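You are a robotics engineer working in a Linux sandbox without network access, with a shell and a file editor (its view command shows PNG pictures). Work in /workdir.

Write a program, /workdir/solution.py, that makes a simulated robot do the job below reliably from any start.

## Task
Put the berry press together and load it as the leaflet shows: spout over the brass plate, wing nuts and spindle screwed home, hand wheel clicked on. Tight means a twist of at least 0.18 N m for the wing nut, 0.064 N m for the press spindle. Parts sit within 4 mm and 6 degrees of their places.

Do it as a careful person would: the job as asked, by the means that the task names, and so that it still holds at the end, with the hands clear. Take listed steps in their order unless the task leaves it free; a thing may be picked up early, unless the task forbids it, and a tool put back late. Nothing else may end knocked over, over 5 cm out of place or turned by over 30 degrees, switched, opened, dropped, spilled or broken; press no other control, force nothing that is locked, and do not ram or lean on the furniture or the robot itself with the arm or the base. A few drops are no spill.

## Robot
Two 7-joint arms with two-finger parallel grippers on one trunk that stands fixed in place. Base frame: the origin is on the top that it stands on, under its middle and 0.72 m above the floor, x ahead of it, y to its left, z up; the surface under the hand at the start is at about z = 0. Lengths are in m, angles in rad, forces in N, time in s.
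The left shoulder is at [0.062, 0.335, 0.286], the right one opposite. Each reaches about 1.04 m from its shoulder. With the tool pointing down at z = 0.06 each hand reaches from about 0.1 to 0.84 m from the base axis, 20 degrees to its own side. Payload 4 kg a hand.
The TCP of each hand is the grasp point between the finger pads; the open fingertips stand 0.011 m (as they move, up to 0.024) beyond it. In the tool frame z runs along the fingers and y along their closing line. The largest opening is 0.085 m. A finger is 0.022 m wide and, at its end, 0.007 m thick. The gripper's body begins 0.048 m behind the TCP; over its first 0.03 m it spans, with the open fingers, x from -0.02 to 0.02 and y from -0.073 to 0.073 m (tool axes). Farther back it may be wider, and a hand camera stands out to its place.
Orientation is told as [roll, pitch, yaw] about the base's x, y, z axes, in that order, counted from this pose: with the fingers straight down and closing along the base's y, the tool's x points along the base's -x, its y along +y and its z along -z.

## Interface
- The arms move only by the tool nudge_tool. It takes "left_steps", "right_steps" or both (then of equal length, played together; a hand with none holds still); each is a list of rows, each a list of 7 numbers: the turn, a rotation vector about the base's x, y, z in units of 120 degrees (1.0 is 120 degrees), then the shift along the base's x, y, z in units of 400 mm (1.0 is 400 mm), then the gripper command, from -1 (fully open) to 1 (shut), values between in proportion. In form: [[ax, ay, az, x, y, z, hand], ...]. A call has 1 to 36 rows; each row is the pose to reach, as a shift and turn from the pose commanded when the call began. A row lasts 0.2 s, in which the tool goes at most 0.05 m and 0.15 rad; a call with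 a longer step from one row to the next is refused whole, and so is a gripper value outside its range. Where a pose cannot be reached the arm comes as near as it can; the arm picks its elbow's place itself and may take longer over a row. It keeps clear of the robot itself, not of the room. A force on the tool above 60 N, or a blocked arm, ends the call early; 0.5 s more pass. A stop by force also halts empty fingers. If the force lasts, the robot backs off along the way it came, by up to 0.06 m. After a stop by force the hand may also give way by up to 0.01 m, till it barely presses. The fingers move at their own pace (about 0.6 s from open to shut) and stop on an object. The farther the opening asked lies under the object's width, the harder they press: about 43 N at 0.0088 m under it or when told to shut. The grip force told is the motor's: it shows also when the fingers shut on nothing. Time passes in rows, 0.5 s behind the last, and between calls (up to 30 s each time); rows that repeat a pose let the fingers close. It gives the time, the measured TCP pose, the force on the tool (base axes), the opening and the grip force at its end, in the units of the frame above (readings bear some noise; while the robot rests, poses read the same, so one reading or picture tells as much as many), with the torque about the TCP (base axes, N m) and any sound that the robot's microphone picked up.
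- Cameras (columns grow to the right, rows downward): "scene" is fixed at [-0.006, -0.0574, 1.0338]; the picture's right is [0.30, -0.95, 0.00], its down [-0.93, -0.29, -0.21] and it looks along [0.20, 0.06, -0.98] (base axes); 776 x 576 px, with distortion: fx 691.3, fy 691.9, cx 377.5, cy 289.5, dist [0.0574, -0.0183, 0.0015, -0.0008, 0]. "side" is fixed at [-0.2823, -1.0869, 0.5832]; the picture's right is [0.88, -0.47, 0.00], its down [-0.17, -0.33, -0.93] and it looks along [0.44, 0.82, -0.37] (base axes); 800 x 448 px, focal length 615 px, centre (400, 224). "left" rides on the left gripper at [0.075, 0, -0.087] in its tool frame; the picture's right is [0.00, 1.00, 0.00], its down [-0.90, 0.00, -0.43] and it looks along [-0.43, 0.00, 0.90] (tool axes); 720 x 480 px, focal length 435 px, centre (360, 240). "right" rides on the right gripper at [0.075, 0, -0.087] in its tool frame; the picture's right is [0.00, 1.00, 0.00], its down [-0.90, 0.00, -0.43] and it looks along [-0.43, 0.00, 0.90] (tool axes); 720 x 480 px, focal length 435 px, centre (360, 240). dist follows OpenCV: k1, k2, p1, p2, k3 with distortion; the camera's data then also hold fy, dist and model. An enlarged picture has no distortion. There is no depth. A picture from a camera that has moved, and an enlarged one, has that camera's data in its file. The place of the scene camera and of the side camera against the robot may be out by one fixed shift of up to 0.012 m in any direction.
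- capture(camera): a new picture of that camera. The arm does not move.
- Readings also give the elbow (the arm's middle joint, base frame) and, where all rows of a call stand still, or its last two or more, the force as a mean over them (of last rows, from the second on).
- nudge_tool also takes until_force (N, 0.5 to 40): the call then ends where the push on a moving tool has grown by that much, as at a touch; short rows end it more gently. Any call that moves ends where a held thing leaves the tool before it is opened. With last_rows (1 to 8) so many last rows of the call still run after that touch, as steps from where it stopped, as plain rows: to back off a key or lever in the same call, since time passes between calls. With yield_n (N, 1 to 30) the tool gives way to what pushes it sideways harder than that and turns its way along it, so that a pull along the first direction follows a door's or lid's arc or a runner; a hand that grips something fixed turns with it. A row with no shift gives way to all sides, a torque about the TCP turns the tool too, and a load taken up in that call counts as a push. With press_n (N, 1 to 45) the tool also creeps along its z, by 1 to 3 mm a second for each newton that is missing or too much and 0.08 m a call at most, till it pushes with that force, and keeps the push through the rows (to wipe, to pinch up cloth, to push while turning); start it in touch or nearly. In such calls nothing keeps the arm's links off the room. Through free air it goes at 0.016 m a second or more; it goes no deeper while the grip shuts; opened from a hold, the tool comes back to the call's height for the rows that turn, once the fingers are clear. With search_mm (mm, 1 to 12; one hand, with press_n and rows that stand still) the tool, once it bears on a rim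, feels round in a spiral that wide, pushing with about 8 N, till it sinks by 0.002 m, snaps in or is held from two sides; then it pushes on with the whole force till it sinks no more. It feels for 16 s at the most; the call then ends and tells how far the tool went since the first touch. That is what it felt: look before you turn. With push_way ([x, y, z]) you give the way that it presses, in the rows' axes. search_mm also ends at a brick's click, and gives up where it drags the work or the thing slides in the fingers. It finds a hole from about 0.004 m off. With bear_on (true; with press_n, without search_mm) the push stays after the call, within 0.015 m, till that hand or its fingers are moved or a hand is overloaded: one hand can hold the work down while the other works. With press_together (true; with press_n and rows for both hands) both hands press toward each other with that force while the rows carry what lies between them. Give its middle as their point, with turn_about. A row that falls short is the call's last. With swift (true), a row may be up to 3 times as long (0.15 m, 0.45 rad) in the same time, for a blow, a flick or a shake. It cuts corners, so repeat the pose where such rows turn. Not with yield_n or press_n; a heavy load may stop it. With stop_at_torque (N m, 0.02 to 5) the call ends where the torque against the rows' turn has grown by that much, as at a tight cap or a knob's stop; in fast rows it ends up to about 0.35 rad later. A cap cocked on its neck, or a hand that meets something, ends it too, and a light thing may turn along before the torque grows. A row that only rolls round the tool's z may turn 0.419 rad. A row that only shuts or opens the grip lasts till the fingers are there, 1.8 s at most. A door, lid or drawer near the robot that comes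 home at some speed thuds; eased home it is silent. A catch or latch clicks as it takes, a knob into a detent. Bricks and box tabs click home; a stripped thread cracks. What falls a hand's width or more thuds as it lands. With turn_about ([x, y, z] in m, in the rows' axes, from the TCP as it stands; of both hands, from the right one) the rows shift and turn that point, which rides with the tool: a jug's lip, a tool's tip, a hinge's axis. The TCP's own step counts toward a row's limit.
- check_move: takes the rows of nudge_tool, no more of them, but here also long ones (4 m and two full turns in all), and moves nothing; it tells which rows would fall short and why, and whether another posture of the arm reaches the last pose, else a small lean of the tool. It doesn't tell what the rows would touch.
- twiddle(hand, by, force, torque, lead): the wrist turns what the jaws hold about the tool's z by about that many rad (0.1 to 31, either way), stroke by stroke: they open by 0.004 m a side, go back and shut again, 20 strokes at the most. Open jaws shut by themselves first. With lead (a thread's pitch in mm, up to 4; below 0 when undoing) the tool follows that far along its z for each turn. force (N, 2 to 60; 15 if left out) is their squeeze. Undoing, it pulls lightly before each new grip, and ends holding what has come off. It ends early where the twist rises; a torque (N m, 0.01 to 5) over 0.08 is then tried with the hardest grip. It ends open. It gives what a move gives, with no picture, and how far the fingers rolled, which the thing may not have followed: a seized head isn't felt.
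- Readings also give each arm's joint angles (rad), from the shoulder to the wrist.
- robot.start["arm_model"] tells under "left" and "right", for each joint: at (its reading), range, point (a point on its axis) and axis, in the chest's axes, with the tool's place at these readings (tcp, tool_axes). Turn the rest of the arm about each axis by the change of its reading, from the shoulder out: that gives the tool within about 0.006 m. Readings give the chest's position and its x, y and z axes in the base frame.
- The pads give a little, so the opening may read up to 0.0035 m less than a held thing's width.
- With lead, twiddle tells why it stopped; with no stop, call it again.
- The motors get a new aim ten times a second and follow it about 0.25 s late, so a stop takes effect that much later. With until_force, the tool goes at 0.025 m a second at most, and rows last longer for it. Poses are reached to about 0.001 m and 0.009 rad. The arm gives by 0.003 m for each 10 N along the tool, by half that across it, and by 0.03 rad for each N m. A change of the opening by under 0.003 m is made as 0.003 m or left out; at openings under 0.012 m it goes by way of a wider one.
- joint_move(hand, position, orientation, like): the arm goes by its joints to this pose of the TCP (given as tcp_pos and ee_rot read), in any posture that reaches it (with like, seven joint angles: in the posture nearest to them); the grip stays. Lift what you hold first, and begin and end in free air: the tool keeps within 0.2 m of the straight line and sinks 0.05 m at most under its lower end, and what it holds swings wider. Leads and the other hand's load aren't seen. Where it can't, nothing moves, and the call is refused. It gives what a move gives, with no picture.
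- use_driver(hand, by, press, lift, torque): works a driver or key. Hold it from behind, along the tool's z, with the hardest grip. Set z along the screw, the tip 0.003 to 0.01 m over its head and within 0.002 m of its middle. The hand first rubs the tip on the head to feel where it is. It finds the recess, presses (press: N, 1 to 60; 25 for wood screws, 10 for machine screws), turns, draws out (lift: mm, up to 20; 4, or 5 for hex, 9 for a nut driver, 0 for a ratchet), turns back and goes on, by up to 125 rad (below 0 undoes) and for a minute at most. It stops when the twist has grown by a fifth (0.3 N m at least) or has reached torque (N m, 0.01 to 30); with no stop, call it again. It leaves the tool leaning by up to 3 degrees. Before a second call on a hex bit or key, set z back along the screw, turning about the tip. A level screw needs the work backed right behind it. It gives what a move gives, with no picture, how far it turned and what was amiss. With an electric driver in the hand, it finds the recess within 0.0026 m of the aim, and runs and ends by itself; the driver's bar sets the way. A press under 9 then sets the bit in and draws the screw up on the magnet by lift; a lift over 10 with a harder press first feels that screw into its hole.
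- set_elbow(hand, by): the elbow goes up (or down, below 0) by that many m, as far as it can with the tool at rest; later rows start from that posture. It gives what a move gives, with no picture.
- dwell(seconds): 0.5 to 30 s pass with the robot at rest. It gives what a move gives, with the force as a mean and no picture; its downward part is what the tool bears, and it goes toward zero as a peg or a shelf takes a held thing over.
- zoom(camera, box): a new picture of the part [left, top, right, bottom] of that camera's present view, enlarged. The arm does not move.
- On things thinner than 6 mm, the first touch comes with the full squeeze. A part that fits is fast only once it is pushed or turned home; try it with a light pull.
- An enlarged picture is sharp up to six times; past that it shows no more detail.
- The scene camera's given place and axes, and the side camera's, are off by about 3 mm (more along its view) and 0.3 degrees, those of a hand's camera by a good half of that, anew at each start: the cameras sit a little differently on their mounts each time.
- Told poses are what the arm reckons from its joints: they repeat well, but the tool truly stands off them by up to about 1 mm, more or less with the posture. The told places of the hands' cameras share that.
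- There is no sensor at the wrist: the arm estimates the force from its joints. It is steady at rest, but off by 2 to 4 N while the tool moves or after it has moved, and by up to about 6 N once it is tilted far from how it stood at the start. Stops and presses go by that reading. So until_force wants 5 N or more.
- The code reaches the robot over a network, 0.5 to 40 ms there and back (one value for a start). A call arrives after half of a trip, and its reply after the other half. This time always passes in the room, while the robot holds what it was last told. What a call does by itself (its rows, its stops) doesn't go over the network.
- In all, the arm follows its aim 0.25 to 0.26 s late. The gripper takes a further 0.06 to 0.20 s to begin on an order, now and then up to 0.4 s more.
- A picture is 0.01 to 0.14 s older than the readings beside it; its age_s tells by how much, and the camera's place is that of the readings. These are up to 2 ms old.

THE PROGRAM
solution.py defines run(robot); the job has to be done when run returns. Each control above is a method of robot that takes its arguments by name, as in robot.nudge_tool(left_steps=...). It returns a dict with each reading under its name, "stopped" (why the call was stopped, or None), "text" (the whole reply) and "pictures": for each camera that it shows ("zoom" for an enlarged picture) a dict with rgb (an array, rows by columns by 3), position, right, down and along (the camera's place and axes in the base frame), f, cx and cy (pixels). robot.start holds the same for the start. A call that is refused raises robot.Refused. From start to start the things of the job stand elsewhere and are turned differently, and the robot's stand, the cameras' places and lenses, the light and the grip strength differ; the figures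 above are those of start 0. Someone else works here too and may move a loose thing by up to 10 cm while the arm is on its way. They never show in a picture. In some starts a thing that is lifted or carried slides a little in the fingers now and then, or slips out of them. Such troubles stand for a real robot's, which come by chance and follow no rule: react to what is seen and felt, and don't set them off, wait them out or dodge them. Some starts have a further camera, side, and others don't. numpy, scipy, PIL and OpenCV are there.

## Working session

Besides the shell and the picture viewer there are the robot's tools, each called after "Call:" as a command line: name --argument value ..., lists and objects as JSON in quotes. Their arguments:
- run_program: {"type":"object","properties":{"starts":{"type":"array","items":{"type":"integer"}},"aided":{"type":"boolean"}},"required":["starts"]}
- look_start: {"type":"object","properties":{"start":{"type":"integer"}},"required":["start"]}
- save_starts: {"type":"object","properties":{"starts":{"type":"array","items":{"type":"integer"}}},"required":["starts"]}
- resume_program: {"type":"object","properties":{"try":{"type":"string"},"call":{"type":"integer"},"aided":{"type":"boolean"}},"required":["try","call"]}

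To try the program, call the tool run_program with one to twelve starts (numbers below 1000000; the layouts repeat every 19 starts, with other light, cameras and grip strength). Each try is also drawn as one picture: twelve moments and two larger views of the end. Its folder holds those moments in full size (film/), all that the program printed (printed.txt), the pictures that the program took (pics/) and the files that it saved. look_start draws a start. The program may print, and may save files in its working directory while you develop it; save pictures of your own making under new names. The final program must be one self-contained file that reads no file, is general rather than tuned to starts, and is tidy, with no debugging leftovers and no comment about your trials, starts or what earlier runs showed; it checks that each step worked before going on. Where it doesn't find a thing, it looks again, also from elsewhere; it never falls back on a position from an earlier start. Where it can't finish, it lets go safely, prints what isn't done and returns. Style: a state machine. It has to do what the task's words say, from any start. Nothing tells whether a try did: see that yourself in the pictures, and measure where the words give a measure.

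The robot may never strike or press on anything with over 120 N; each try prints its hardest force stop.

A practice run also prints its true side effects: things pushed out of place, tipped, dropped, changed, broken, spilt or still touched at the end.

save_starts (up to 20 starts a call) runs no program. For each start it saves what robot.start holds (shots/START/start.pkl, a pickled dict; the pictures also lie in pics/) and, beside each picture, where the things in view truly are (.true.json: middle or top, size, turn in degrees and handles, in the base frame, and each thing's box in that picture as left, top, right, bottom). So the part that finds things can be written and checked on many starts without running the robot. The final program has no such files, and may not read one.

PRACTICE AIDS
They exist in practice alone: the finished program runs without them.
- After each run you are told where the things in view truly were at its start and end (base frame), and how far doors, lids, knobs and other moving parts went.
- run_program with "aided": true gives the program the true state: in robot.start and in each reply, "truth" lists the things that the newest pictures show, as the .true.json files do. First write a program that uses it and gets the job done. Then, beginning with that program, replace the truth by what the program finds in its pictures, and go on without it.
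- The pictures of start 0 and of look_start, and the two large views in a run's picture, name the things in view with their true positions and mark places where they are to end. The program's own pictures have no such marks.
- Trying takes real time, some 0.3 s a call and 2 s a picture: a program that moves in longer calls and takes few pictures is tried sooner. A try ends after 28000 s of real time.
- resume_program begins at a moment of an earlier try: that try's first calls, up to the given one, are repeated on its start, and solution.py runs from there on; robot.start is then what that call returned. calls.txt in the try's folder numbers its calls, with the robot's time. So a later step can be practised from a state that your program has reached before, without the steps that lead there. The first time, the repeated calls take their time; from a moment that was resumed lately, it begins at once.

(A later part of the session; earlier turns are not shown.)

Call:
run_program --starts '[42,43,44,45,46,47,48,49,51,54,55,56]' --aided true

```text
start 42: the program ran to its end; ended at 1145 s after 788 calls; force stops 0; side effects: none; picture: runs/025_start42/film.png
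truly, at the start (base frame, m): press foot middle [0.317, 0.02, 0.07], turned -90.0 degrees; juice pan middle [0.402, 0.221, 0.022], turned -155.0 degrees; strainer plate middle [0.225, 0.217, 0.017], turned 161.0 degrees; slatted cage middle [0.208, 0.353, 0.04], turned -150.0 degrees; berry pouch middle [0.178, -0.194, 0.018], turned 80.0 degrees; press plate middle [0.193, -0.325, 0.017], turned 25.0 degrees; thrust block middle [0.206, -0.397, 0.011], turned -13.0 degrees; press yoke middle [0.347, -0.308, 0.019], turned -120.0 degrees; wing nut middle [0.512, -0.218, 0.01], turned -154.0 degrees; wing nut middle [0.338, -0.111, 0.011], turned -93.0 degrees; press spindle middle [0.454, -0.358, 0.017], turned -151.0 degrees; hand wheel middle [0.411, 0.412, 0.019], turned 11.0 degrees; berry press leaflet middle [0.622, 0.02, 0.133], turned -90.0 degrees; right berry press parts board middle [0.357, -0.245, 0.019], turned -90.0 degrees; left berry press parts board middle [0.322, 0.298, 0.005], turned -87.0 degrees
truly, at the end (base frame, m): press foot middle [0.317, 0.02, 0.07], turned -90.0 degrees; juice pan middle [0.31, 0.02, 0.026], turned -91.0 degrees; strainer plate middle [0.324, 0.019, 0.025], turned 151.0 degrees; slatted cage middle [0.324, 0.019, 0.052], turned -48.0 degrees; berry pouch middle [0.323, 0.02, 0.05], turned 113.0 degrees; press plate middle [0.324, 0.02, 0.08], turned -43.0 degrees; thrust block middle [0.324, 0.02, 0.089], turned 124.0 degrees; press yoke middle [0.324, 0.019, 0.121], turned -90.0 degrees; wing nut middle [0.324, 0.089, 0.133], turned -108.0 degrees; wing nut middle [0.324, -0.049, 0.133], turned 147.0 degrees; press spindle middle [0.324, 0.019, 0.137], turned 63.0 degrees; hand wheel middle [0.324, 0.019,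 0.169], turned -44.0 degrees; right berry press parts board middle [0.357, -0.245, 0.019], turned -90.0 degrees; berry press leaflet middle [0.622, 0.02, 0.133], turned -90.0 degrees; left berry press parts board middle [0.322, 0.298, 0.005], turned -87.0 degrees
316 hand_over Setback: the wing nut cannot be passed on and has to be put down.
476 hand_over Setback: the wing nut cannot be passed on and has to be put down.
613 shove Setback: no hand can get at the press spindle.
The press is together and loaded.
fitted 11/11 real 2413 cpu 184

start 43: the program ran to its end; ended at 1586 s after 1173 calls; force stops 0; side effects: none; picture: runs/025_start43/film.png
truly, at the start (base frame, m): press foot middle [0.362, -0.056, 0.07], turned 96.0 degrees; juice pan middle [0.423, 0.163, 0.022], turned -171.0 degrees; strainer plate middle [0.168, 0.149, 0.007], turned -50.0 degrees; slatted cage middle [0.209, 0.289, 0.038], turned 52.0 degrees; berry pouch middle [0.225, -0.185, 0.028], turned -114.0 degrees; press plate middle [0.191, -0.405, 0.017], turned 136.0 degrees; thrust block middle [0.183, -0.301, 0.011], turned 27.0 degrees; press yoke middle [0.328, -0.397, 0.019], turned 98.0 degrees; wing nut middle [0.512, -0.347, 0.008], turned 76.0 degrees; wing nut middle [0.443, -0.276, 0.02], turned -166.0 degrees; press spindle middle [0.507, -0.384, 0.019], turned 18.0 degrees; hand wheel middle [0.447, 0.344, 0.019], turned 7.0 degrees; berry press leaflet middle [0.618, -0.032, 0.133], turned -89.0 degrees; left berry press parts board middle [0.361, 0.244, 0.005], turned -91.0 degrees; right berry press parts board middle [0.357, -0.295, 0.019], turned -90.0 degrees
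truly, at the end (base frame, m): press foot middle [0.362, -0.056, 0.07], turned 96.0 degrees; juice pan middle [0.367, -0.054, 0.026], turned 97.0 degrees; strainer plate middle [0.354, -0.056, 0.025], turned -15.0 degrees; slatted cage middle [0.354, -0.056, 0.052], turned 140.0 degrees; berry pouch middle [0.352, -0.058, 0.05], turned -101.0 degrees; press plate middle [0.355, -0.057, 0.08], turned -167.0 degrees; thrust block middle [0.355, -0.056, 0.089], turned -40.0 degrees; press yoke middle [0.355, -0.058, 0.121], turned -84.0 degrees; wing nut middle [0.51, -0.364, 0.008], turned 43.0 degrees; wing nut middle [0.362, -0.126, 0.133], turned -37.0 degrees; press spindle middle [0.507, -0.384, 0.019], turned 16.0 degrees; hand wheel middle [0.447, 0.344, 0.019], turned 7.0 degrees; right berry press parts board middle [0.357, -0.295, 0.019], turned -90.0 degrees; left berry press parts board middle [0.361, 0.244, 0.005], turned -91.0 degrees
52 pick Setback: the juice pan is no longer where it was seen.
127 hand_over Setback: the fingers did not close on the juice pan.
402 shove Setback: the wing nut had to be pushed into the open.
574 shove Setback: no hand can get at the wing nut.
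629 shove Setback: no hand can get at the wing nut.
683 shove Setback: no hand can get at the wing nut.
736 shove Setback: no hand can get at the wing nut.
791 shove Setback: no hand can get at the wing nut.
844 shove Setback: no hand can get at the wing nut.
898 shove Setback: no hand can get at the wing nut.
953 shove Setback: no hand can get at the wing nut.
1007 shove Setback: no hand can get at the wing nut.
1062 shove Setback: no hand can get at the wing nut.
1115 shove Setback: no hand can get at the wing nut.
1170 shove Setback: no hand can get at the wing nut.
Not done: wing nut, press spindle, hand wheel.
fitted 8/11 real 2825 cpu 322

start 44: the program ran to its end; ended at 925 s after 627 calls; force stops 0; side effects: none; picture: runs/025_start44/film.png
truly, at the start (base frame, m): press foot middle [0.239, 0.066, 0.07], turned -76.0 degrees; juice pan middle [0.425, 0.215, 0.022], turned 108.0 degrees; strainer plate middle [0.206, 0.26, 0.015], turned -48.0 degrees; slatted cage middle [0.224, 0.404, 0.04], turned -130.0 degrees; berry pouch middle [0.257, -0.123, 0.028], turned -75.0 degrees; press plate middle [0.177, -0.268, 0.012], turned 80.0 degrees; thrust block middle [0.22, -0.339, 0.011], turned -15.0 degrees; press yoke middle [0.47, -0.236, 0.019], turned -176.0 degrees; wing nut middle [0.372, -0.165, 0.02], turned -132.0 degrees; wing nut middle [0.38, -0.063, 0.012], turned 128.0 degrees; press spindle middle [0.502, -0.29, 0.016], turned -9.0 degrees; hand wheel middle [0.432, 0.437, 0.019], turned -174.0 degrees; right berry press parts board middle [0.357, -0.195, 0.019], turned -90.0 degrees; berry press leaflet middle [0.621, 0.045, 0.133], turned -90.0 degrees; left berry press parts board middle [0.355, 0.323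, 0.005], turned -85.0 degrees
truly, at the end (base frame, m): press foot middle [0.239, 0.066, 0.07], turned -76.0 degrees; juice pan middle [0.235, 0.065, 0.026], turned -75.0 degrees; strainer plate middle [0.246, 0.068, 0.025], turned 53.0 degrees; slatted cage middle [0.246, 0.068, 0.052], turned 163.0 degrees; berry pouch middle [0.247, 0.067, 0.05], turned -48.0 degrees; press plate middle [0.246, 0.067, 0.08], turned -6.0 degrees; thrust block middle [0.247, 0.067, 0.089], turned 2.0 degrees; press yoke middle [0.245, 0.068, 0.121], turned -76.0 degrees; wing nut middle [0.263, 0.001, 0.133], turned -17.0 degrees; wing nut middle [0.229, 0.135, 0.133], turned -98.0 degrees; press spindle middle [0.245, 0.068, 0.137], turned 54.0 degrees; hand wheel middle [0.245, 0.068, 0.169], turned 105.0 degrees; right berry press parts board middle [0.357, -0.195, 0.019], turned -90.0 degrees; left berry press parts board middle [0.355, 0.323, 0.005], turned -85.0 degrees
The press is together and loaded.
fitted 11/11 real 2096 cpu 124

start 45: the program ran to its end; ended at 968 s after 675 calls; force stops 0; side effects: none; picture: runs/025_start45/film.png
truly, at the start (base frame, m): press foot middle [0.344, 0.13, 0.07], turned -111.0 degrees; juice pan middle [0.352, 0.378, 0.022], turned 56.0 degrees; strainer plate middle [0.197, 0.32, 0.014], turned -177.0 degrees; slatted cage middle [0.171, 0.468, 0.036], turned 35.0 degrees; berry pouch middle [0.2, -0.04, 0.024], turned 54.0 degrees; press plate middle [0.221, -0.263, 0.022], turned -165.0 degrees; thrust block middle [0.203, -0.179, 0.016], turned -169.0 degrees; press yoke middle [0.342, -0.145, 0.019], turned -90.0 degrees; wing nut middle [0.291, -0.003, 0.007], turned -157.0 degrees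; wing nut middle [0.39, -0.014, 0.01], turned 161.0 degrees; press spindle middle [0.588, -0.154, 0.012], turned -18.0 degrees; hand wheel middle [0.364, 0.514, 0.019], turned 151.0 degrees; right berry press parts board middle [0.357, -0.145, 0.019], turned -90.0 degrees; left berry press parts board middle [0.349, 0.408, 0.005], turned -83.0 degrees; berry press leaflet middle [0.616, 0.162, 0.133], turned -89.0 degrees
truly, at the end (base frame, m): press foot middle [0.344, 0.129, 0.07], turned -111.0 degrees; juice pan middle [0.338, 0.131, 0.026], turned -111.0 degrees; strainer plate middle [0.35, 0.128, 0.025], turned -146.0 degrees; slatted cage middle [0.351, 0.127, 0.052], turned -108.0 degrees; berry pouch middle [0.351, 0.127, 0.05], turned 25.0 degrees; press plate middle [0.351, 0.126, 0.08], turned -139.0 degrees; thrust block middle [0.351, 0.126, 0.089], turned 151.0 degrees; press yoke middle [0.351, 0.126, 0.121], turned -111.0 degrees; wing nut middle [0.326, 0.063, 0.133], turned 155.0 degrees; wing nut middle [0.376, 0.191, 0.133], turned -109.0 degrees; press spindle middle [0.351, 0.126, 0.137], turned 160.0 degrees; hand wheel middle [0.351, 0.126, 0.169], turned 132.0 degrees; berry press leaflet middle [0.616, 0.162, 0.133], turned -89.0 degrees; left berry press parts board middle [0.349, 0.408, 0.005], turned -83.0 degrees; right berry press parts board middle [0.357, -0.145, 0.019], turned -90.0 degrees
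The press is together and loaded.
fitted 11/11 real 2129 cpu 134

start 46: the program ran to its end; ended at 940 s after 672 calls; force stops 0; side effects: none; picture: runs/025_start46/film.png
truly, at the start (base frame, m): press foot middle [0.252, 0.048, 0.07], turned 42.0 degrees; juice pan middle [0.422, 0.278, 0.022], turned -11.0 degrees; strainer plate middle [0.209, 0.266, 0.017], turned -120.0 degrees; slatted cage middle [0.245, 0.462, 0.04], turned -139.0 degrees; berry pouch middle [0.28, -0.181, 0.028], turned -85.0 degrees; press plate middle [0.183, -0.2, 0.012], turned 102.0 degrees; thrust block middle [0.258, -0.353, 0.011], turned -23.0 degrees; press yoke middle [0.316, -0.272, 0.019], turned 156.0 degrees; wing nut middle [0.474, -0.11, 0.02], turned -76.0 degrees; wing nut middle [0.373, -0.119, 0.02], turned 102.0 degrees; press spindle middle [0.498, -0.174, 0.019], turned -27.0 degrees; hand wheel middle [0.361, 0.457, 0.019], turned -95.0 degrees; right berry press parts board middle [0.357, -0.195, 0.019], turned -90.0 degrees; berry press leaflet middle [0.624, 0.119, 0.133], turned -90.0 degrees; left berry press parts board middle [0.339, 0.361, 0.005], turned -93.0 degrees
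truly, at the end (base frame, m): press foot middle [0.252, 0.048, 0.07], turned 42.0 degrees; juice pan middle [0.255, 0.043, 0.026], turned 42.0 degrees; strainer plate middle [0.247, 0.053, 0.025], turned -136.0 degrees; slatted cage middle [0.247, 0.054, 0.052], turned 75.0 degrees; berry pouch middle [0.246, 0.053, 0.05], turned -66.0 degrees; press plate middle [0.247, 0.054, 0.08], turned 93.0 degrees; thrust block middle [0.247, 0.054, 0.089], turned 60.0 degrees; press yoke middle [0.247, 0.053, 0.121], turned -138.0 degrees; wing nut middle [0.298, 0.099, 0.133], turned -30.0 degrees; wing nut middle [0.196, 0.007, 0.133], turned -97.0 degrees; press spindle middle [0.247, 0.053, 0.137], turned 13.0 degrees; hand wheel middle [0.247, 0.053, 0.169], turned -151.0 degrees; right berry press parts board middle [0.357, -0.195, 0.019], turned -90.0 degrees
The press is together and loaded.
fitted 11/11 real 2154 cpu 138

start 47: the program ran to its end; ended at 1056 s after 731 calls; force stops 0; side effects: none; picture: runs/025_start47/film.png
truly, at the start (base frame, m): press foot middle [0.235, -0.04, 0.07], turned -23.0 degrees; juice pan middle [0.314, 0.316, 0.022], turned 88.0 degrees; strainer plate middle [0.255, 0.17, 0.017], turned -117.0 degrees; slatted cage middle [0.169, 0.315, 0.035], turned -136.0 degrees; berry pouch middle [0.2, -0.2, 0.024], turned -122.0 degrees; press plate middle [0.262, -0.303, 0.022], turned -90.0 degrees; thrust block middle [0.208, -0.401, 0.018], turned 54.0 degrees; press yoke middle [0.342, -0.295, 0.019], turned -90.0 degrees; wing nut middle [0.507, -0.305, 0.013], turned -12.0 degrees; wing nut middle [0.475, -0.216, 0.02], turned -166.0 degrees; press spindle middle [0.457, -0.422, 0.015], turned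 -54.0 degrees; hand wheel middle [0.456, 0.168, 0.019], turned 11.0 degrees; berry press leaflet middle [0.629, 0.0, 0.133], turned -90.0 degrees; right berry press parts board middle [0.357, -0.295, 0.019], turned -90.0 degrees; left berry press parts board middle [0.349, 0.276, 0.005], turned -86.0 degrees
truly, at the end (base frame, m): press foot middle [0.235, -0.041, 0.07], turned -23.0 degrees; juice pan middle [0.233, -0.046, 0.026], turned -23.0 degrees; strainer plate middle [0.238, -0.034, 0.025], turned -145.0 degrees; slatted cage middle [0.238, -0.034, 0.052], turned -116.0 degrees; berry pouch middle [0.237, -0.035, 0.05], turned -171.0 degrees; press plate middle [0.238, -0.034, 0.08], turned -33.0 degrees; thrust block middle [0.238, -0.034, 0.089], turned -42.0 degrees; press yoke middle [0.237, -0.034, 0.121], turned 157.0 degrees; wing nut middle [0.175, -0.007, 0.133], turned -101.0 degrees; wing nut middle [0.302, -0.061, 0.133], turned -124.0 degrees; press spindle middle [0.237, -0.034, 0.137], turned 42.0 degrees; hand wheel middle [0.237, -0.034, 0.169], turned -24.0 degrees; right berry press parts board middle [0.357, -0.295, 0.019], turned -90.0 degrees
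237 carry Setback: the left arm did not arrive (stopped in row 6 (left hand): the held thing left the tool; the commanded pose is now the measured one).
371 hand_over Setback: the wing nut cannot be passed on and has to be put down.
The press is together and loaded.
fitted 11/11 real 2283 cpu 173

start 48: the program ran to its end; ended at 1118 s after 774 calls; force stops 0; side effects: none; picture: runs/025_start48/film.png
truly, at the start (base frame, m): press foot middle [0.318, -0.02, 0.07], turned 144.0 degrees; juice pan middle [0.378, 0.22, 0.022], turned -25.0 degrees; strainer plate middle [0.209, 0.206, 0.017], turned -92.0 degrees; slatted cage middle [0.204, 0.368, 0.036], turned -101.0 degrees; berry pouch middle [0.252, -0.192, 0.028], turned 78.0 degrees; press plate middle [0.173, -0.375, 0.012], turned -27.0 degrees; thrust block middle [0.189, -0.301, 0.011], turned 66.0 degrees; press yoke middle [0.327, -0.35, 0.019], turned 99.0 degrees; wing nut middle [0.351, -0.152, 0.007], turned -169.0 degrees; wing nut middle [0.509, -0.278, 0.012], turned -44.0 degrees; press spindle middle [0.428, -0.42, 0.015], turned -135.0 degrees; hand wheel middle [0.319, 0.365, 0.016], turned -173.0 degrees; right berry press parts board middle [0.357, -0.295, 0.019], turned -90.0 degrees; berry press leaflet middle [0.622, -0.03, 0.133], turned -90.0 degrees; left berry press parts board middle [0.348, 0.235, 0.005], turned -94.0 degrees
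truly, at the end (base frame, m): press foot middle [0.318, -0.02, 0.07], turned 144.0 degrees; juice pan middle [0.321, -0.016, 0.026], turned 145.0 degrees; strainer plate middle [0.315, -0.025, 0.025], turned -134.0 degrees; slatted cage middle [0.315, -0.026, 0.052], turned -127.0 degrees; berry pouch middle [0.314, -0.026, 0.05], turned 104.0 degrees; press plate middle [0.315, -0.026, 0.08], turned 43.0 degrees; thrust block middle [0.315, -0.026, 0.089], turned -4.0 degrees; press yoke middle [0.314, -0.026, 0.121], turned 144.0 degrees; wing nut middle [0.258, 0.014, 0.133], turned -144.0 degrees; wing nut middle [0.37, -0.066, 0.133], turned -129.0 degrees; press spindle middle [0.314, -0.026, 0.137], turned 129.0 degrees; hand wheel middle [0.314, -0.026, 0.169], turned 17.0 degrees; right berry press parts board middle [0.357, -0.295, 0.019], turned -90.0 degrees; left berry press parts board middle [0.348, 0.235, 0.005], turned -94.0 degrees; berry press leaflet middle [0.622, -0.03, 0.133], turned -90.0 degrees
54 pick Setback: the juice pan is no longer where it was seen.
382 hand_over Setback: the wing nut cannot be passed on and has to be put down.
The press is together and loaded.
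fitted 11/11 real 2386 cpu 167

start 49: the program ran to its end; ended at 1018 s after 725 calls; force stops 0; side effects: none; picture: runs/025_start49/film.png
truly, at the start (base frame, m): press foot middle [0.404, -0.02, 0.07], turned 19.0 degrees; juice pan middle [0.407, 0.171, 0.022], turned -145.0 degrees; strainer plate middle [0.246, 0.147, 0.017], turned -6.0 degrees; slatted cage middle [0.247, 0.359, 0.037], turned 32.0 degrees; berry pouch middle [0.217, -0.231, 0.028], turned 1.0 degrees; press plate middle [0.25, -0.314, 0.022], turned -98.0 degrees; thrust block middle [0.175, -0.385, 0.011], turned -36.0 degrees; press yoke middle [0.377, -0.422, 0.019], turned -68.0 degrees; wing nut middle [0.426, -0.198, 0.012], turned 114.0 degrees; wing nut middle [0.48, -0.358, 0.02], turned -41.0 degrees; press spindle middle [0.42, -0.315, 0.022], turned -73.0 degrees; hand wheel middle [0.389, 0.334, 0.019], turned -119.0 degrees; right berry press parts board middle [0.345, -0.32, 0.019], turned -98.0 degrees; left berry press parts board middle [0.34, 0.219, 0.005], turned -90.0 degrees; berry press leaflet middle [0.622, -0.03, 0.133], turned -90.0 degrees
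truly, at the end (base frame, m): press foot middle [0.404, -0.02, 0.07], turned 19.0 degrees; juice pan middle [0.404, -0.025, 0.026], turned 15.0 degrees; strainer plate middle [0.402, -0.014, 0.025], turned -26.0 degrees; slatted cage middle [0.401, -0.013, 0.052], turned -2.0 degrees; berry pouch middle [0.401, -0.013, 0.05], turned 49.0 degrees; press plate middle [0.402, -0.013, 0.08], turned -48.0 degrees; thrust block middle [0.402, -0.012, 0.089], turned -7.0 degrees; press yoke middle [0.401, -0.013, 0.121], turned -161.0 degrees; wing nut middle [0.467, 0.009, 0.133], turned -141.0 degrees; wing nut middle [0.336, -0.035, 0.133], turned 149.0 degrees; press spindle middle [0.401, -0.013, 0.137], turned -24.0 degrees; hand wheel middle [0.401, -0.013, 0.169], turned -154.0 degrees; berry press leaflet middle [0.622, -0.03, 0.133], turned -90.0 degrees; left berry press parts board middle [0.34, 0.219, 0.005], turned -90.0 degrees; right berry press parts board middle [0.345, -0.32, 0.019], turned -98.0 degrees
555 pick Setback: the press spindle is no longer where it was seen.
The press is together and loaded.
fitted 11/11 real 2262 cpu 147

start 51: the program ran to its end; ended at 1286 s after 849 calls; force stops 0; side effects: none; picture: runs/025_start51/film.png
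truly, at the start (base frame, m): press foot middle [0.402, -0.087, 0.07], turned 94.0 degrees; juice pan middle [0.422, 0.139, 0.022], turned -147.0 degrees; strainer plate middle [0.187, 0.208, 0.013], turned -1.0 degrees; slatted cage middle [0.239, 0.338, 0.036], turned 25.0 degrees; berry pouch middle [0.167, -0.301, 0.018], turned 3.0 degrees; press plate middle [0.252, -0.386, 0.022], turned 64.0 degrees; thrust block middle [0.236, -0.48, 0.016], turned -47.0 degrees; press yoke middle [0.374, -0.374, 0.019], turned -69.0 degrees; wing nut middle [0.524, -0.41, 0.007], turned -86.0 degrees; wing nut middle [0.484, -0.242, 0.02], turned -154.0 degrees; press spindle middle [0.52, -0.34, 0.016], turned 45.0 degrees; hand wheel middle [0.396, 0.317, 0.016], turned -167.0 degrees; berry press leaflet middle [0.622, -0.08, 0.133], turned -90.0 degrees; right berry press parts board middle [0.357, -0.345, 0.019], turned -90.0 degrees; left berry press parts board middle [0.356, 0.189, 0.005], turned -92.0 degrees
truly, at the end (base frame, m): press foot middle [0.402, -0.087, 0.07], turned 95.0 degrees; juice pan middle [0.408, -0.086, 0.026], turned 94.0 degrees; strainer plate middle [0.396, -0.087, 0.025], turned 25.0 degrees; slatted cage middle [0.395, -0.087, 0.052], turned -47.0 degrees; berry pouch middle [0.395, -0.086, 0.05], turned -85.0 degrees; press plate middle [0.395, -0.086, 0.08], turned 146.0 degrees; thrust block middle [0.396, -0.086, 0.089], turned 45.0 degrees; press yoke middle [0.396, -0.087, 0.121], turned 95.0 degrees; wing nut middle [0.4, -0.156, 0.133], turned 50.0 degrees; wing nut middle [0.39, -0.018, 0.133], turned 58.0 degrees; press spindle middle [0.396, -0.087, 0.137], turned 120.0 degrees; hand wheel middle [0.396, -0.087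, 0.169], turned -95.0 degrees; berry press leaflet middle [0.622, -0.08, 0.133], turned -90.0 degrees; left berry press parts board middle [0.356, 0.19, 0.005], turned -92.0 degrees; right berry press parts board middle [0.357, -0.345, 0.019], turned -90.0 degrees
222 carry Setback: the right arm did not arrive (stopped in row 9 (right hand): the held thing left the tool; the commanded pose is now the measured one).
691 carry Setback: the left arm did not arrive (stopped in row 8 (left hand): the held thing left the tool; the commanded pose is now the measured one).
757 carry Setback: the right arm did not arrive (stopped in row 6 (right hand): the held thing left the tool; the commanded pose is now the measured one).
The press is together and loaded.
fitted 11/11 real 2609 cpu 232

start 54: the program ran to its end; ended at 913 s after 650 calls; force stops 0; side effects: none; picture: runs/025_start54/film.png
truly, at the start (base frame, m): press foot middle [0.351, -0.021, 0.07], turned -100.0 degrees; juice pan middle [0.419, 0.188, 0.022], turned -149.0 degrees; strainer plate middle [0.241, 0.171, 0.017], turned 71.0 degrees; slatted cage middle [0.231, 0.374, 0.036], turned -118.0 degrees; berry pouch middle [0.163, -0.208, 0.018], turned 63.0 degrees; press plate middle [0.262, -0.303, 0.022], turned -90.0 degrees; thrust block middle [0.231, -0.374, 0.021], turned 147.0 degrees; press yoke middle [0.356, -0.326, 0.019], turned -98.0 degrees; wing nut middle [0.365, -0.151, 0.008], turned 9.0 degrees; wing nut middle [0.484, -0.248, 0.02], turned 64.0 degrees; press spindle middle [0.463, -0.361, 0.022], turned 111.0 degrees; hand wheel middle [0.494, 0.317, 0.019], turned -96.0 degrees; left berry press parts board middle [0.355, 0.241, 0.005], turned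 -94.0 degrees; berry press leaflet middle [0.621, -0.056, 0.133], turned -89.0 degrees; right berry press parts board middle [0.357, -0.295, 0.019], turned -90.0 degrees
truly, at the end (base frame, m): press foot middle [0.351, -0.021, 0.07], turned -100.0 degrees; juice pan middle [0.345, -0.02, 0.026], turned -98.0 degrees; strainer plate middle [0.356, -0.021, 0.025], turned 55.0 degrees; slatted cage middle [0.356, -0.022, 0.052], turned 143.0 degrees; berry pouch middle [0.357, -0.024, 0.05], turned -7.0 degrees; press plate middle [0.357, -0.021, 0.08], turned -42.0 degrees; thrust block middle [0.357, -0.021, 0.089], turned -153.0 degrees; press yoke middle [0.359, -0.023, 0.121], turned -100.0 degrees; wing nut middle [0.346, -0.09, 0.133], turned 43.0 degrees; wing nut middle [0.37, 0.045, 0.133], turned 152.0 degrees; press spindle middle [0.359, -0.023, 0.137], turned 68.0 degrees; hand wheel middle [0.359, -0.023, 0.169], turned -141.0 degrees; berry press leaflet middle [0.621, -0.056, 0.133], turned -89.0 degrees; right berry press parts board middle [0.357, -0.295, 0.019], turned -90.0 degrees; left berry press parts board middle [0.355, 0.241, 0.005], turned -94.0 degrees
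The press is together and loaded.
fitted 11/11 real 2027 cpu 123

start 55: the program ran to its end; ended at 902 s after 639 calls; force stops 0; side effects: none; picture: runs/025_start55/film.png
truly, at the start (base frame, m): press foot middle [0.343, -0.052, 0.07], turned 79.0 degrees; juice pan middle [0.408, 0.144, 0.022], turned 58.0 degrees; strainer plate middle [0.2, 0.186, 0.014], turned -155.0 degrees; slatted cage middle [0.222, 0.366, 0.036], turned 4.0 degrees; berry pouch middle [0.17, -0.275, 0.018], turned -2.0 degrees; press plate middle [0.272, -0.297, 0.022], turned -89.0 degrees; thrust block middle [0.27, -0.402, 0.021], turned 139.0 degrees; press yoke middle [0.352, -0.288, 0.019], turned -89.0 degrees; wing nut middle [0.472, -0.195, 0.02], turned 86.0 degrees; wing nut middle [0.389, -0.404, 0.02], turned -130.0 degrees; press spindle middle [0.414, -0.348, 0.021], turned 76.0 degrees; hand wheel middle [0.46, 0.281, 0.019], turned -138.0 degrees; berry press leaflet middle [0.622, -0.03, 0.133], turned -90.0 degrees; right berry press parts board middle [0.367, -0.288, 0.019], turned -89.0 degrees; left berry press parts board middle [0.358, 0.225, 0.005], turned -92.0 degrees
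truly, at the end (base frame, m): press foot middle [0.343, -0.052, 0.07], turned 79.0 degrees; juice pan middle [0.348, -0.052, 0.026], turned 79.0 degrees; strainer plate middle [0.337, -0.05, 0.025], turned -179.0 degrees; slatted cage middle [0.338, -0.051, 0.052], turned -88.0 degrees; berry pouch middle [0.335, -0.051, 0.05], turned -119.0 degrees; press plate middle [0.338, -0.05, 0.08], turned -45.0 degrees; thrust block middle [0.339, -0.05, 0.089], turned -160.0 degrees; press yoke middle [0.336, -0.051, 0.121], turned -100.0 degrees; wing nut middle [0.324, -0.118, 0.133], turned 132.0 degrees; wing nut middle [0.349, 0.017, 0.133], turned -33.0 degrees; press spindle middle [0.336, -0.051, 0.137], turned -174.0 degrees; hand wheel middle [0.336, -0.051, 0.169], turned -175.0 degrees; right berry press parts board middle [0.367, -0.288, 0.019], turned -89.0 degrees; berry press leaflet middle [0.622, -0.03, 0.133], turned -90.0 degrees; left berry press parts board middle [0.358, 0.225, 0.005], turned -92.0 degrees
The press is together and loaded.
fitted 11/11 real 2043 cpu 135

start 56: the program ran to its end; ended at 518 s after 401 calls; force stops 0; side effects: press yoke is still touched; picture: runs/025_start56/film.png
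truly, at the start (base frame, m): press foot middle [0.247, 0.06, 0.07], turned -113.0 degrees; juice pan middle [0.431, 0.281, 0.022], turned -144.0 degrees; strainer plate middle [0.212, 0.246, 0.015], turned -24.0 degrees; slatted cage middle [0.208, 0.416, 0.037], turned 159.0 degrees; berry pouch middle [0.198, -0.123, 0.023], turned 46.0 degrees; press plate middle [0.262, -0.203, 0.022], turned -90.0 degrees; thrust block middle [0.22, -0.279, 0.021], turned -20.0 degrees; press yoke middle [0.351, -0.322, 0.018], turned 84.0 degrees; wing nut middle [0.434, -0.337, 0.007], turned 16.0 degrees; wing nut middle [0.462, -0.225, 0.02], turned 159.0 degrees; press spindle middle [0.346, -0.151, 0.021], turned 36.0 degrees; hand wheel middle [0.344, 0.438, 0.019], turned 121.0 degrees; berry press leaflet middle [0.622, 0.07, 0.133], turned -90.0 degrees; right berry press parts board middle [0.357, -0.195, 0.019], turned -90.0 degrees; left berry press parts board middle [0.362, 0.327, 0.005], turned -89.0 degrees
truly, at the end (base frame, m): press foot middle [0.247, 0.06, 0.07], turned -113.0 degrees; juice pan middle [0.241, 0.062, 0.026], turned -113.0 degrees; strainer plate middle [0.253, 0.056, 0.025], turned -17.0 degrees; slatted cage middle [0.253, 0.056, 0.052], turned 40.0 degrees; berry pouch middle [0.253, 0.058, 0.05], turned 52.0 degrees; press plate middle [0.254, 0.056, 0.08], turned -64.0 degrees; thrust block middle [0.254, 0.056, 0.089], turned -5.0 degrees; press yoke middle [0.43, -0.471, 0.358], turned -20.0 degrees; wing nut middle [0.434, -0.337, 0.007], turned 16.0 degrees; wing nut middle [0.462, -0.225, 0.02], turned 159.0 degrees; press spindle middle [0.346, -0.151, 0.022], turned 37.0 degrees; hand wheel middle [0.344, 0.438, 0.019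], turned 121.0 degrees; left berry press parts board middle [0.362, 0.327, 0.005], turned -89.0 degrees
331 pick Setback: the press yoke did not come up with the hand.
399 carry Setback: the press seems to have been moved.
401 put_down Setback: the right arm finds no place for the press yoke.
401 put_down Setback: the right arm finds no place for the press yoke.
401 put_down Setback: the right arm finds no place for the press yoke.
401 put_down Setback: the right arm finds no place for the press yoke.
401 put_down Setback: the right arm finds no place for the press yoke.
401 put_down Setback: the right arm finds no place for the press yoke.
401 put_down Setback: the right arm finds no place for the press yoke.
401 put_down Setback: the right arm finds no place for the press yoke.
401 put_down Setback: the right arm finds no place for the press yoke.
401 put_down Setback: the right arm finds no place for the press yoke.
401 put_down Setback: the right arm finds no place for the press yoke.
401 put_down Setback: the right arm finds no place for the press yoke.
401 put_down Setback: the right arm finds no place for the press yoke.
Not done: press yoke, wing nut, wing nut, press spindle, hand wheel.
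fitted 6/11 real 1195 cpu 138
```

```bash
cd /workdir; wc -l src/*.py dev/debug.py; cat src/40_scene.py
```

```text
    87 src/00_head.py
   135 src/10_shape.py
   167 src/12_parts.py
   212 src/14_things.py
   223 src/20_view.py
   121 src/22_survey.py
   432 src/30_arm.py
   196 src/40_scene.py
   446 src/50_job.py
   105 dev/debug.py
  2124 total
# ----------------------------------------------------------------------------
# Planning where the hands go
# ----------------------------------------------------------------------------

def clearance(points, solids, far=0.03):
    """For each set of points, how far it stays from the solids, up to `far`."""
    room = np.full(len(points), far)
    low, high = points.min(1) - far, points.max(1) + far
    for shape, at in solids:
        corners = apply(at, shape.corners)
        sets = np.flatnonzero(np.all((low < corners.max(0)) & (high > corners.min(0)), axis=1))
        local = apply(inv(at), points[sets])
        near = np.all((local > shape.corners.min(0) - far) & (local < shape.corners.max(0) + far), axis=2)
        if near.any():
            np.minimum.at(room, sets[np.nonzero(near)[0]], shape.distance(local[near]))
    return room


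@functools.lru_cache(None)
def hand_points(width, slack):
    """Points on the fingertips, and on the rest of the hand, as it opens from `width` by `slack` mm."""
    fingers = np.vstack([finger_shape(round(min(gap, WIDE_OPEN))).surface for gap in (width, width + slack)])
    tips = fingers[:, 2] > (finger_reach(width) - 22) * MM
    return fingers[tips], np.vstack([fingers[~tips][::5], PALM.surface])


def tightness(tips, rest):
    """A cost for the room left at the fingertips and at the rest of the hand; infinite where they touch."""
    return np.where((tips > 0) & (rest > 2 * MM), np.exp(-np.abs(tips) / 0.002) + 2 * np.exp(-np.abs(rest) / 0.007), np.inf)


def standoff(part, grip):
    """The shift along the fingers that takes them from the grip to just before the part."""
    nearest = apply(inv(grip.tool), part.shape.corners)[:, 2].min()
    return pose(-np.clip(finger_reach(grip.width) * MM - nearest + 0.015, 0.03, 0.05) * Z)


class Scene:
    """Everything that a hand has to keep clear of."""

    DETOUR = 4        # the cost of a grip that only serves to put a part down somewhere else

    def __init__(self, link, things):
        self.things = things
        self.arms = [Arm(link, name, self) for name in HANDS]
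        self.trunk = [(MAST, pose())] + [(COLUMN, pose(arm.chain.shoulder * [1, 1, 0])) for arm in self.arms]

    def other(self, arm):
        return self.arms[arm is self.arms[0]]

    def solids(self, without=()):
        """The things that lie where they were last seen, as shapes with poses."""
        without = [*without, *(arm.held for arm in self.arms)]
        return [(t.shape, t.pose) for t in self.things if t.pose is not None and t not in without]

    def obstacles(self, arm, without=()):
        """The things and the robot's trunk; also the other arm, if `arm` is given."""
        solids = self.solids(without) + self.trunk
        return solids + self.other(arm).hand_solids() + self.other(arm).arm_solids() if arm else solids

    def room(self, arm, tools, points, without=(), far=0.03):
        """For each tool pose, how far the points (in the tool's axes) stay from all obstacles, up to `far`."""
        world = apply(tools, points)
        return np.minimum(clearance(world, self.obstacles(arm, without), far), world[..., 2].min(1))

    def crowding(self, tools, width, slack, part):
        tips, rest = hand_points(width, slack)
        return tightness(self.room(None, tools, tips, [part], 0.01), self.room(None, tools, rest, [part]))

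    def placings(self, arm, part, in_hand, width):
        """The tool poses at which the part would be let go in its place, with their costs, the best first."""
        turns = turn(np.outer(np.arange(0, 360, 15 if part.thread else part.period or 15) * DEG, Z))
        tools = pose(part.fall * Z) @ part.seat @ turns @ inv(in_hand)
        lifted = pose((part.entry - part.fall + HOVER) * Z) @ tools
        costs = arm.chain.strain(tools) + arm.chain.strain(lifted)
        if part.thread:
            costs += 2 * arm.chain.strain(tools[:, None] @ stroke(FIRST_STROKE)).max(1)
        able = np.isfinite(costs)
        if able.any():
            lowest = pose((part.thread.length if part.thread else 1.5) * MM * Z) @ tools
            costs[able] += np.maximum(*(self.crowding(at[able], width, LET_GO, part) for at in (lowest, lifted)))
        return [(costs[i], tools[i]) for i in np.argsort(costs) if np.isfinite(costs[i])]

    def takeovers(self, part, holder, width):
        """The grips by which a second hand could take the part from a hand at `holder` in the part's axes."""
        solids = [(finger_shape(round(min(gap, WIDE_OPEN))), holder) for gap in (width, width + SLACK)] + [(PALM, holder)]
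        options = []
        for grip in part.grips:
            if grip.final and grip.tool[2, 2] < -0.999:
                tools = np.array([grip.tool, grip.tool @ pose(-0.015 * Z), grip.tool @ pose(-0.04 * Z)])
                rooms = (clearance(apply(tools, points), solids) for points in hand_points(grip.width, SLACK))
                options.append((grip.cost + tightness(*rooms).max(), grip))
        return sorted((option for option in options if np.isfinite(option[0])), key=lambda option: option[0])

    def pickups(self, part):
        """Yield arm, grip and opening for each way to pick the part up and carry on with it, the best first."""
        grips, queue, onward = part.grips, [], {}
        sunk = np.clip(-self.room(None, part.pose[None], part.shape.corners, [part])[0], 0, 3 * MM)
        tools = pose(sunk * Z) @ part.pose @ np.array([grip.tool for grip in grips])
        for side, arm in enumerate(self.arms):
            costs = ([grip.cost for grip in grips] + 0.5 * angle(tools[:, :3, 2], -Z) ** 2
                     + np.maximum(arm.chain.strain(tools), arm.chain.strain(pose(0.05 * Z) @ tools))
                     + 2.5 * max(0, -arm.side * part.centre[1]))
            queue += [(cost, side, i, 0) for i, cost in enumerate(costs) if np.isfinite(cost) and tools[i, 2, 2] < -0.4]
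        heapq.heapify(queue)
        while queue:
            cost, side, i, gap = heapq.heappop(queue)
            arm, grip = self.arms[side], grips[i]
            if gap:
                yield arm, grip, gap
                continue
            if part.shape.distance(apply(grip.tool, np.vstack(hand_points(grip.width + 3, 0)))).min() < 0:
                continue
            way = tools[i] @ pose(np.outer((0, -0.015, -0.04), Z))
            crowding, slack = min((self.crowding(way, grip.width, slack, part).max() + 0.1 * (SLACK - slack), slack)
                                  for slack in (SLACK, LET_GO))
            if np.isfinite(crowding):
                in_hand = inv(grip.tool)
                key = side, (in_hand[:3, 0 if part.period else 2:].round(4) + 0.0).tobytes()
                if key not in onward:
                    onward[key] = (self.placings(arm, part, in_hand, grip.width) if grip.final
                                   else self.takeovers(part, grip.tool, grip.width))
                cost += crowding + (onward[key][0][0] if onward[key] else self.DETOUR)
                heapq.heappush(queue, (cost, side, i, min(WIDE_OPEN, grip.width + slack)))

    def meetings(self, giver):
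        """Yield the giving hand's pose and the taking hand's grip for each way to hand a part over, the best first."""
        part, taker, holder = giver.held, self.other(giver), inv(giver.in_hand)
        spots = np.array(list(itertools.product((0.3, 0.37, 0.44), np.arange(-0.3, 0.31, 0.075), (0.07, 0.12, 0.2))))
        turns = [rot(yaw * DEG * Z) @ rot(roll * DEG * X) @ rot(pitch * DEG * Y)
                 for yaw in range(-60, 61, 20) for roll in (-20, 0, 20) for pitch in (-25, 0, 25)]
        frames = pose(spots[:, None], turns).reshape(-1, 4, 4)
        over_press = np.linalg.norm(frames[:, :2, 3] - part.foot.pose[:2, 3], axis=1) < 0.15
        options = []
        for cost, grip in self.takeovers(part, holder, giver.hold.width):
            up, toward_giver = -unit(holder[:3, 2] + grip.tool[:3, 2]), unit(grip.tool[:3, 2] - holder[:3, 2])
            leftward = giver.side * toward_giver
            poses = frames @ inv(pose(part.shape.centre, np.column_stack([np.cross(leftward, up), leftward, up])))
            costs = (cost + giver.chain.strain(poses @ holder) + taker.chain.strain(poses @ grip.tool)
                     + taker.chain.strain(poses @ grip.tool @ pose(-0.1 * Z)) + 6 * frames[:, 2, 3] + over_press
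                     + 0.5 * np.linalg.norm(rotvec(frames), axis=1)
                     + np.linalg.norm(frames[:, :3, 3] - giver.tool[:3, 3], axis=1))
            options += [(costs[i], poses[i], grip) for i in np.flatnonzero(np.isfinite(costs))]
        for _, at, grip in sorted(options, key=lambda option: option[0])[:4000]:
            way = at @ grip.tool @ pose([(0, 0, 0), (0, -0.05, -0.08), (0, 0.05, -0.08)])
            if (self.room(None, way, taker.body_points(grip.width + SLACK)[::5]).min() > 0.02
                    and self.room(None, (at @ holder)[None], giver.body_points()[::5]).min() > 0.02):
                yield at @ holder, grip

    def restings(self, arm):
        """Yield tool poses at which the held part hangs just above a free and level spot, the best first."""
        part, points, ways = arm.held, arm.body_points()[::5], compass(np.array(ALL_ROUND) * DEG)
        lean = swing(-arm.tool[:3, 2], (arm.tool @ arm.in_hand)[:3, 2])
        up = rot(unit(lean) * np.interp(np.linalg.norm(lean) / DEG, (0, 45, 80, 85), (0, 45, 45, 0)) * DEG) @ -arm.tool[:3, 2]
        axes = rot(np.outer(np.arange(0, 360, 45) * DEG, Z)) @ rot(swing(up, Z)) @ arm.tool[:3, :3]
        spots = np.array(list(itertools.product(np.arange(0.2, 0.5, 0.04), np.arange(-0.4, 0.41, 0.04), [0])))
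        tools = pose(spots[:, None] + part.foot.pose[1, 3] * Y, axes).reshape(-1, 4, 4)
        tools[:, 2, 3] = 0.03 - apply(tools[0], points)[:, 2].min()
        costs = (arm.chain.strain(tools) + 2 * np.linalg.norm(tools[:, :3, 3] - arm.tool[:3, 3], axis=1)
                 + (np.linalg.norm(tools[:, :2, 3] - part.foot.pose[:2, 3], axis=1) < 0.19))
        for tool in tools[np.argsort(costs)[:np.isfinite(costs).sum()]]:
            around = apply(tool @ arm.in_hand, part.shape.centre) * (X + Y) + 5 * MM * Z + (part.shape.radius + 0.02) * ways
            level = len(set(clearance(around[:, None], self.solids()) < 0)) == 1
            if level and self.room(arm, pose(0.02 * ways[::6]) @ tool, points).min() > 0.017:
                yield tool

    def shoves(self, part):
        """Yield the arm and two tool poses for each way to push the part into the open with shut fingers."""
        others, (tips, rest) = self.obstacles(None, [part]), hand_points(0, 0)
        body, ways = apply(part.pose, part.shape.surface), compass(np.array(ALL_ROUND) * DEG)
        low, high = body[:, 2].min(), body[:, 2].max()
        options = []
        for way, length in itertools.product(ways, (0.025, 0.05)):
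            room = clearance(body + np.outer(np.linspace(0, length, 9), way)[:, None], others)
            if room.min() < min(room[0], 0) - MM:
                continue
            end = part.centre + length * way
            around = end + np.vstack([(part.shape.radius + 0.01) * ways, 0.07 * ways + 0.09 * Z])
            openness = clearance(around[:, None], others, 0.015).mean() / 0.003
            outside = np.maximum(np.abs(end - (0.37, part.foot.centre[1], 0)) - (0.17, 0.4, 1), 0).sum() / 0.03
            for share, quarter, lean, arm in itertools.product((0.12, 0.3, 0.5, 0.75), range(4), (0, 0.45), self.arms):
                tool = pose((*part.centre[:2], low + share * (high - low)),
                            tool_axes(heading(way) + quarter * np.pi / 2, lean)) @ pose(-finger_reach(0) * MM * Z)
                options.append((arm.chain.strain(tool) + share + lean + outside - openness, arm, tool, way, length))
        for cost, arm, tool, way, length in sorted(options, key=lambda option: option[0]):
            if np.isinf(cost):
                return
            backs = pose(np.outer(np.arange(part.shape.radius + 0.035, 0, -0.002), -way)) @ tool
            apart = clearance(apply(inv(backs), body), [(finger_shape(0), pose()), (PALM, pose())], 0.005)
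            first = backs[max(0, np.argmax(apart < MM) - 2)]
            sweep = pose(np.outer(np.linspace(0, length + 0.005, 6), way)) @ first
            if (apart.min() < -2.5 * MM and self.room(None, sweep, tips, [part]).min() > 0.8 * MM
                    and self.room(None, sweep, rest, [part]).min() > 3 * MM):
                yield arm, first, sweep[-1]
```

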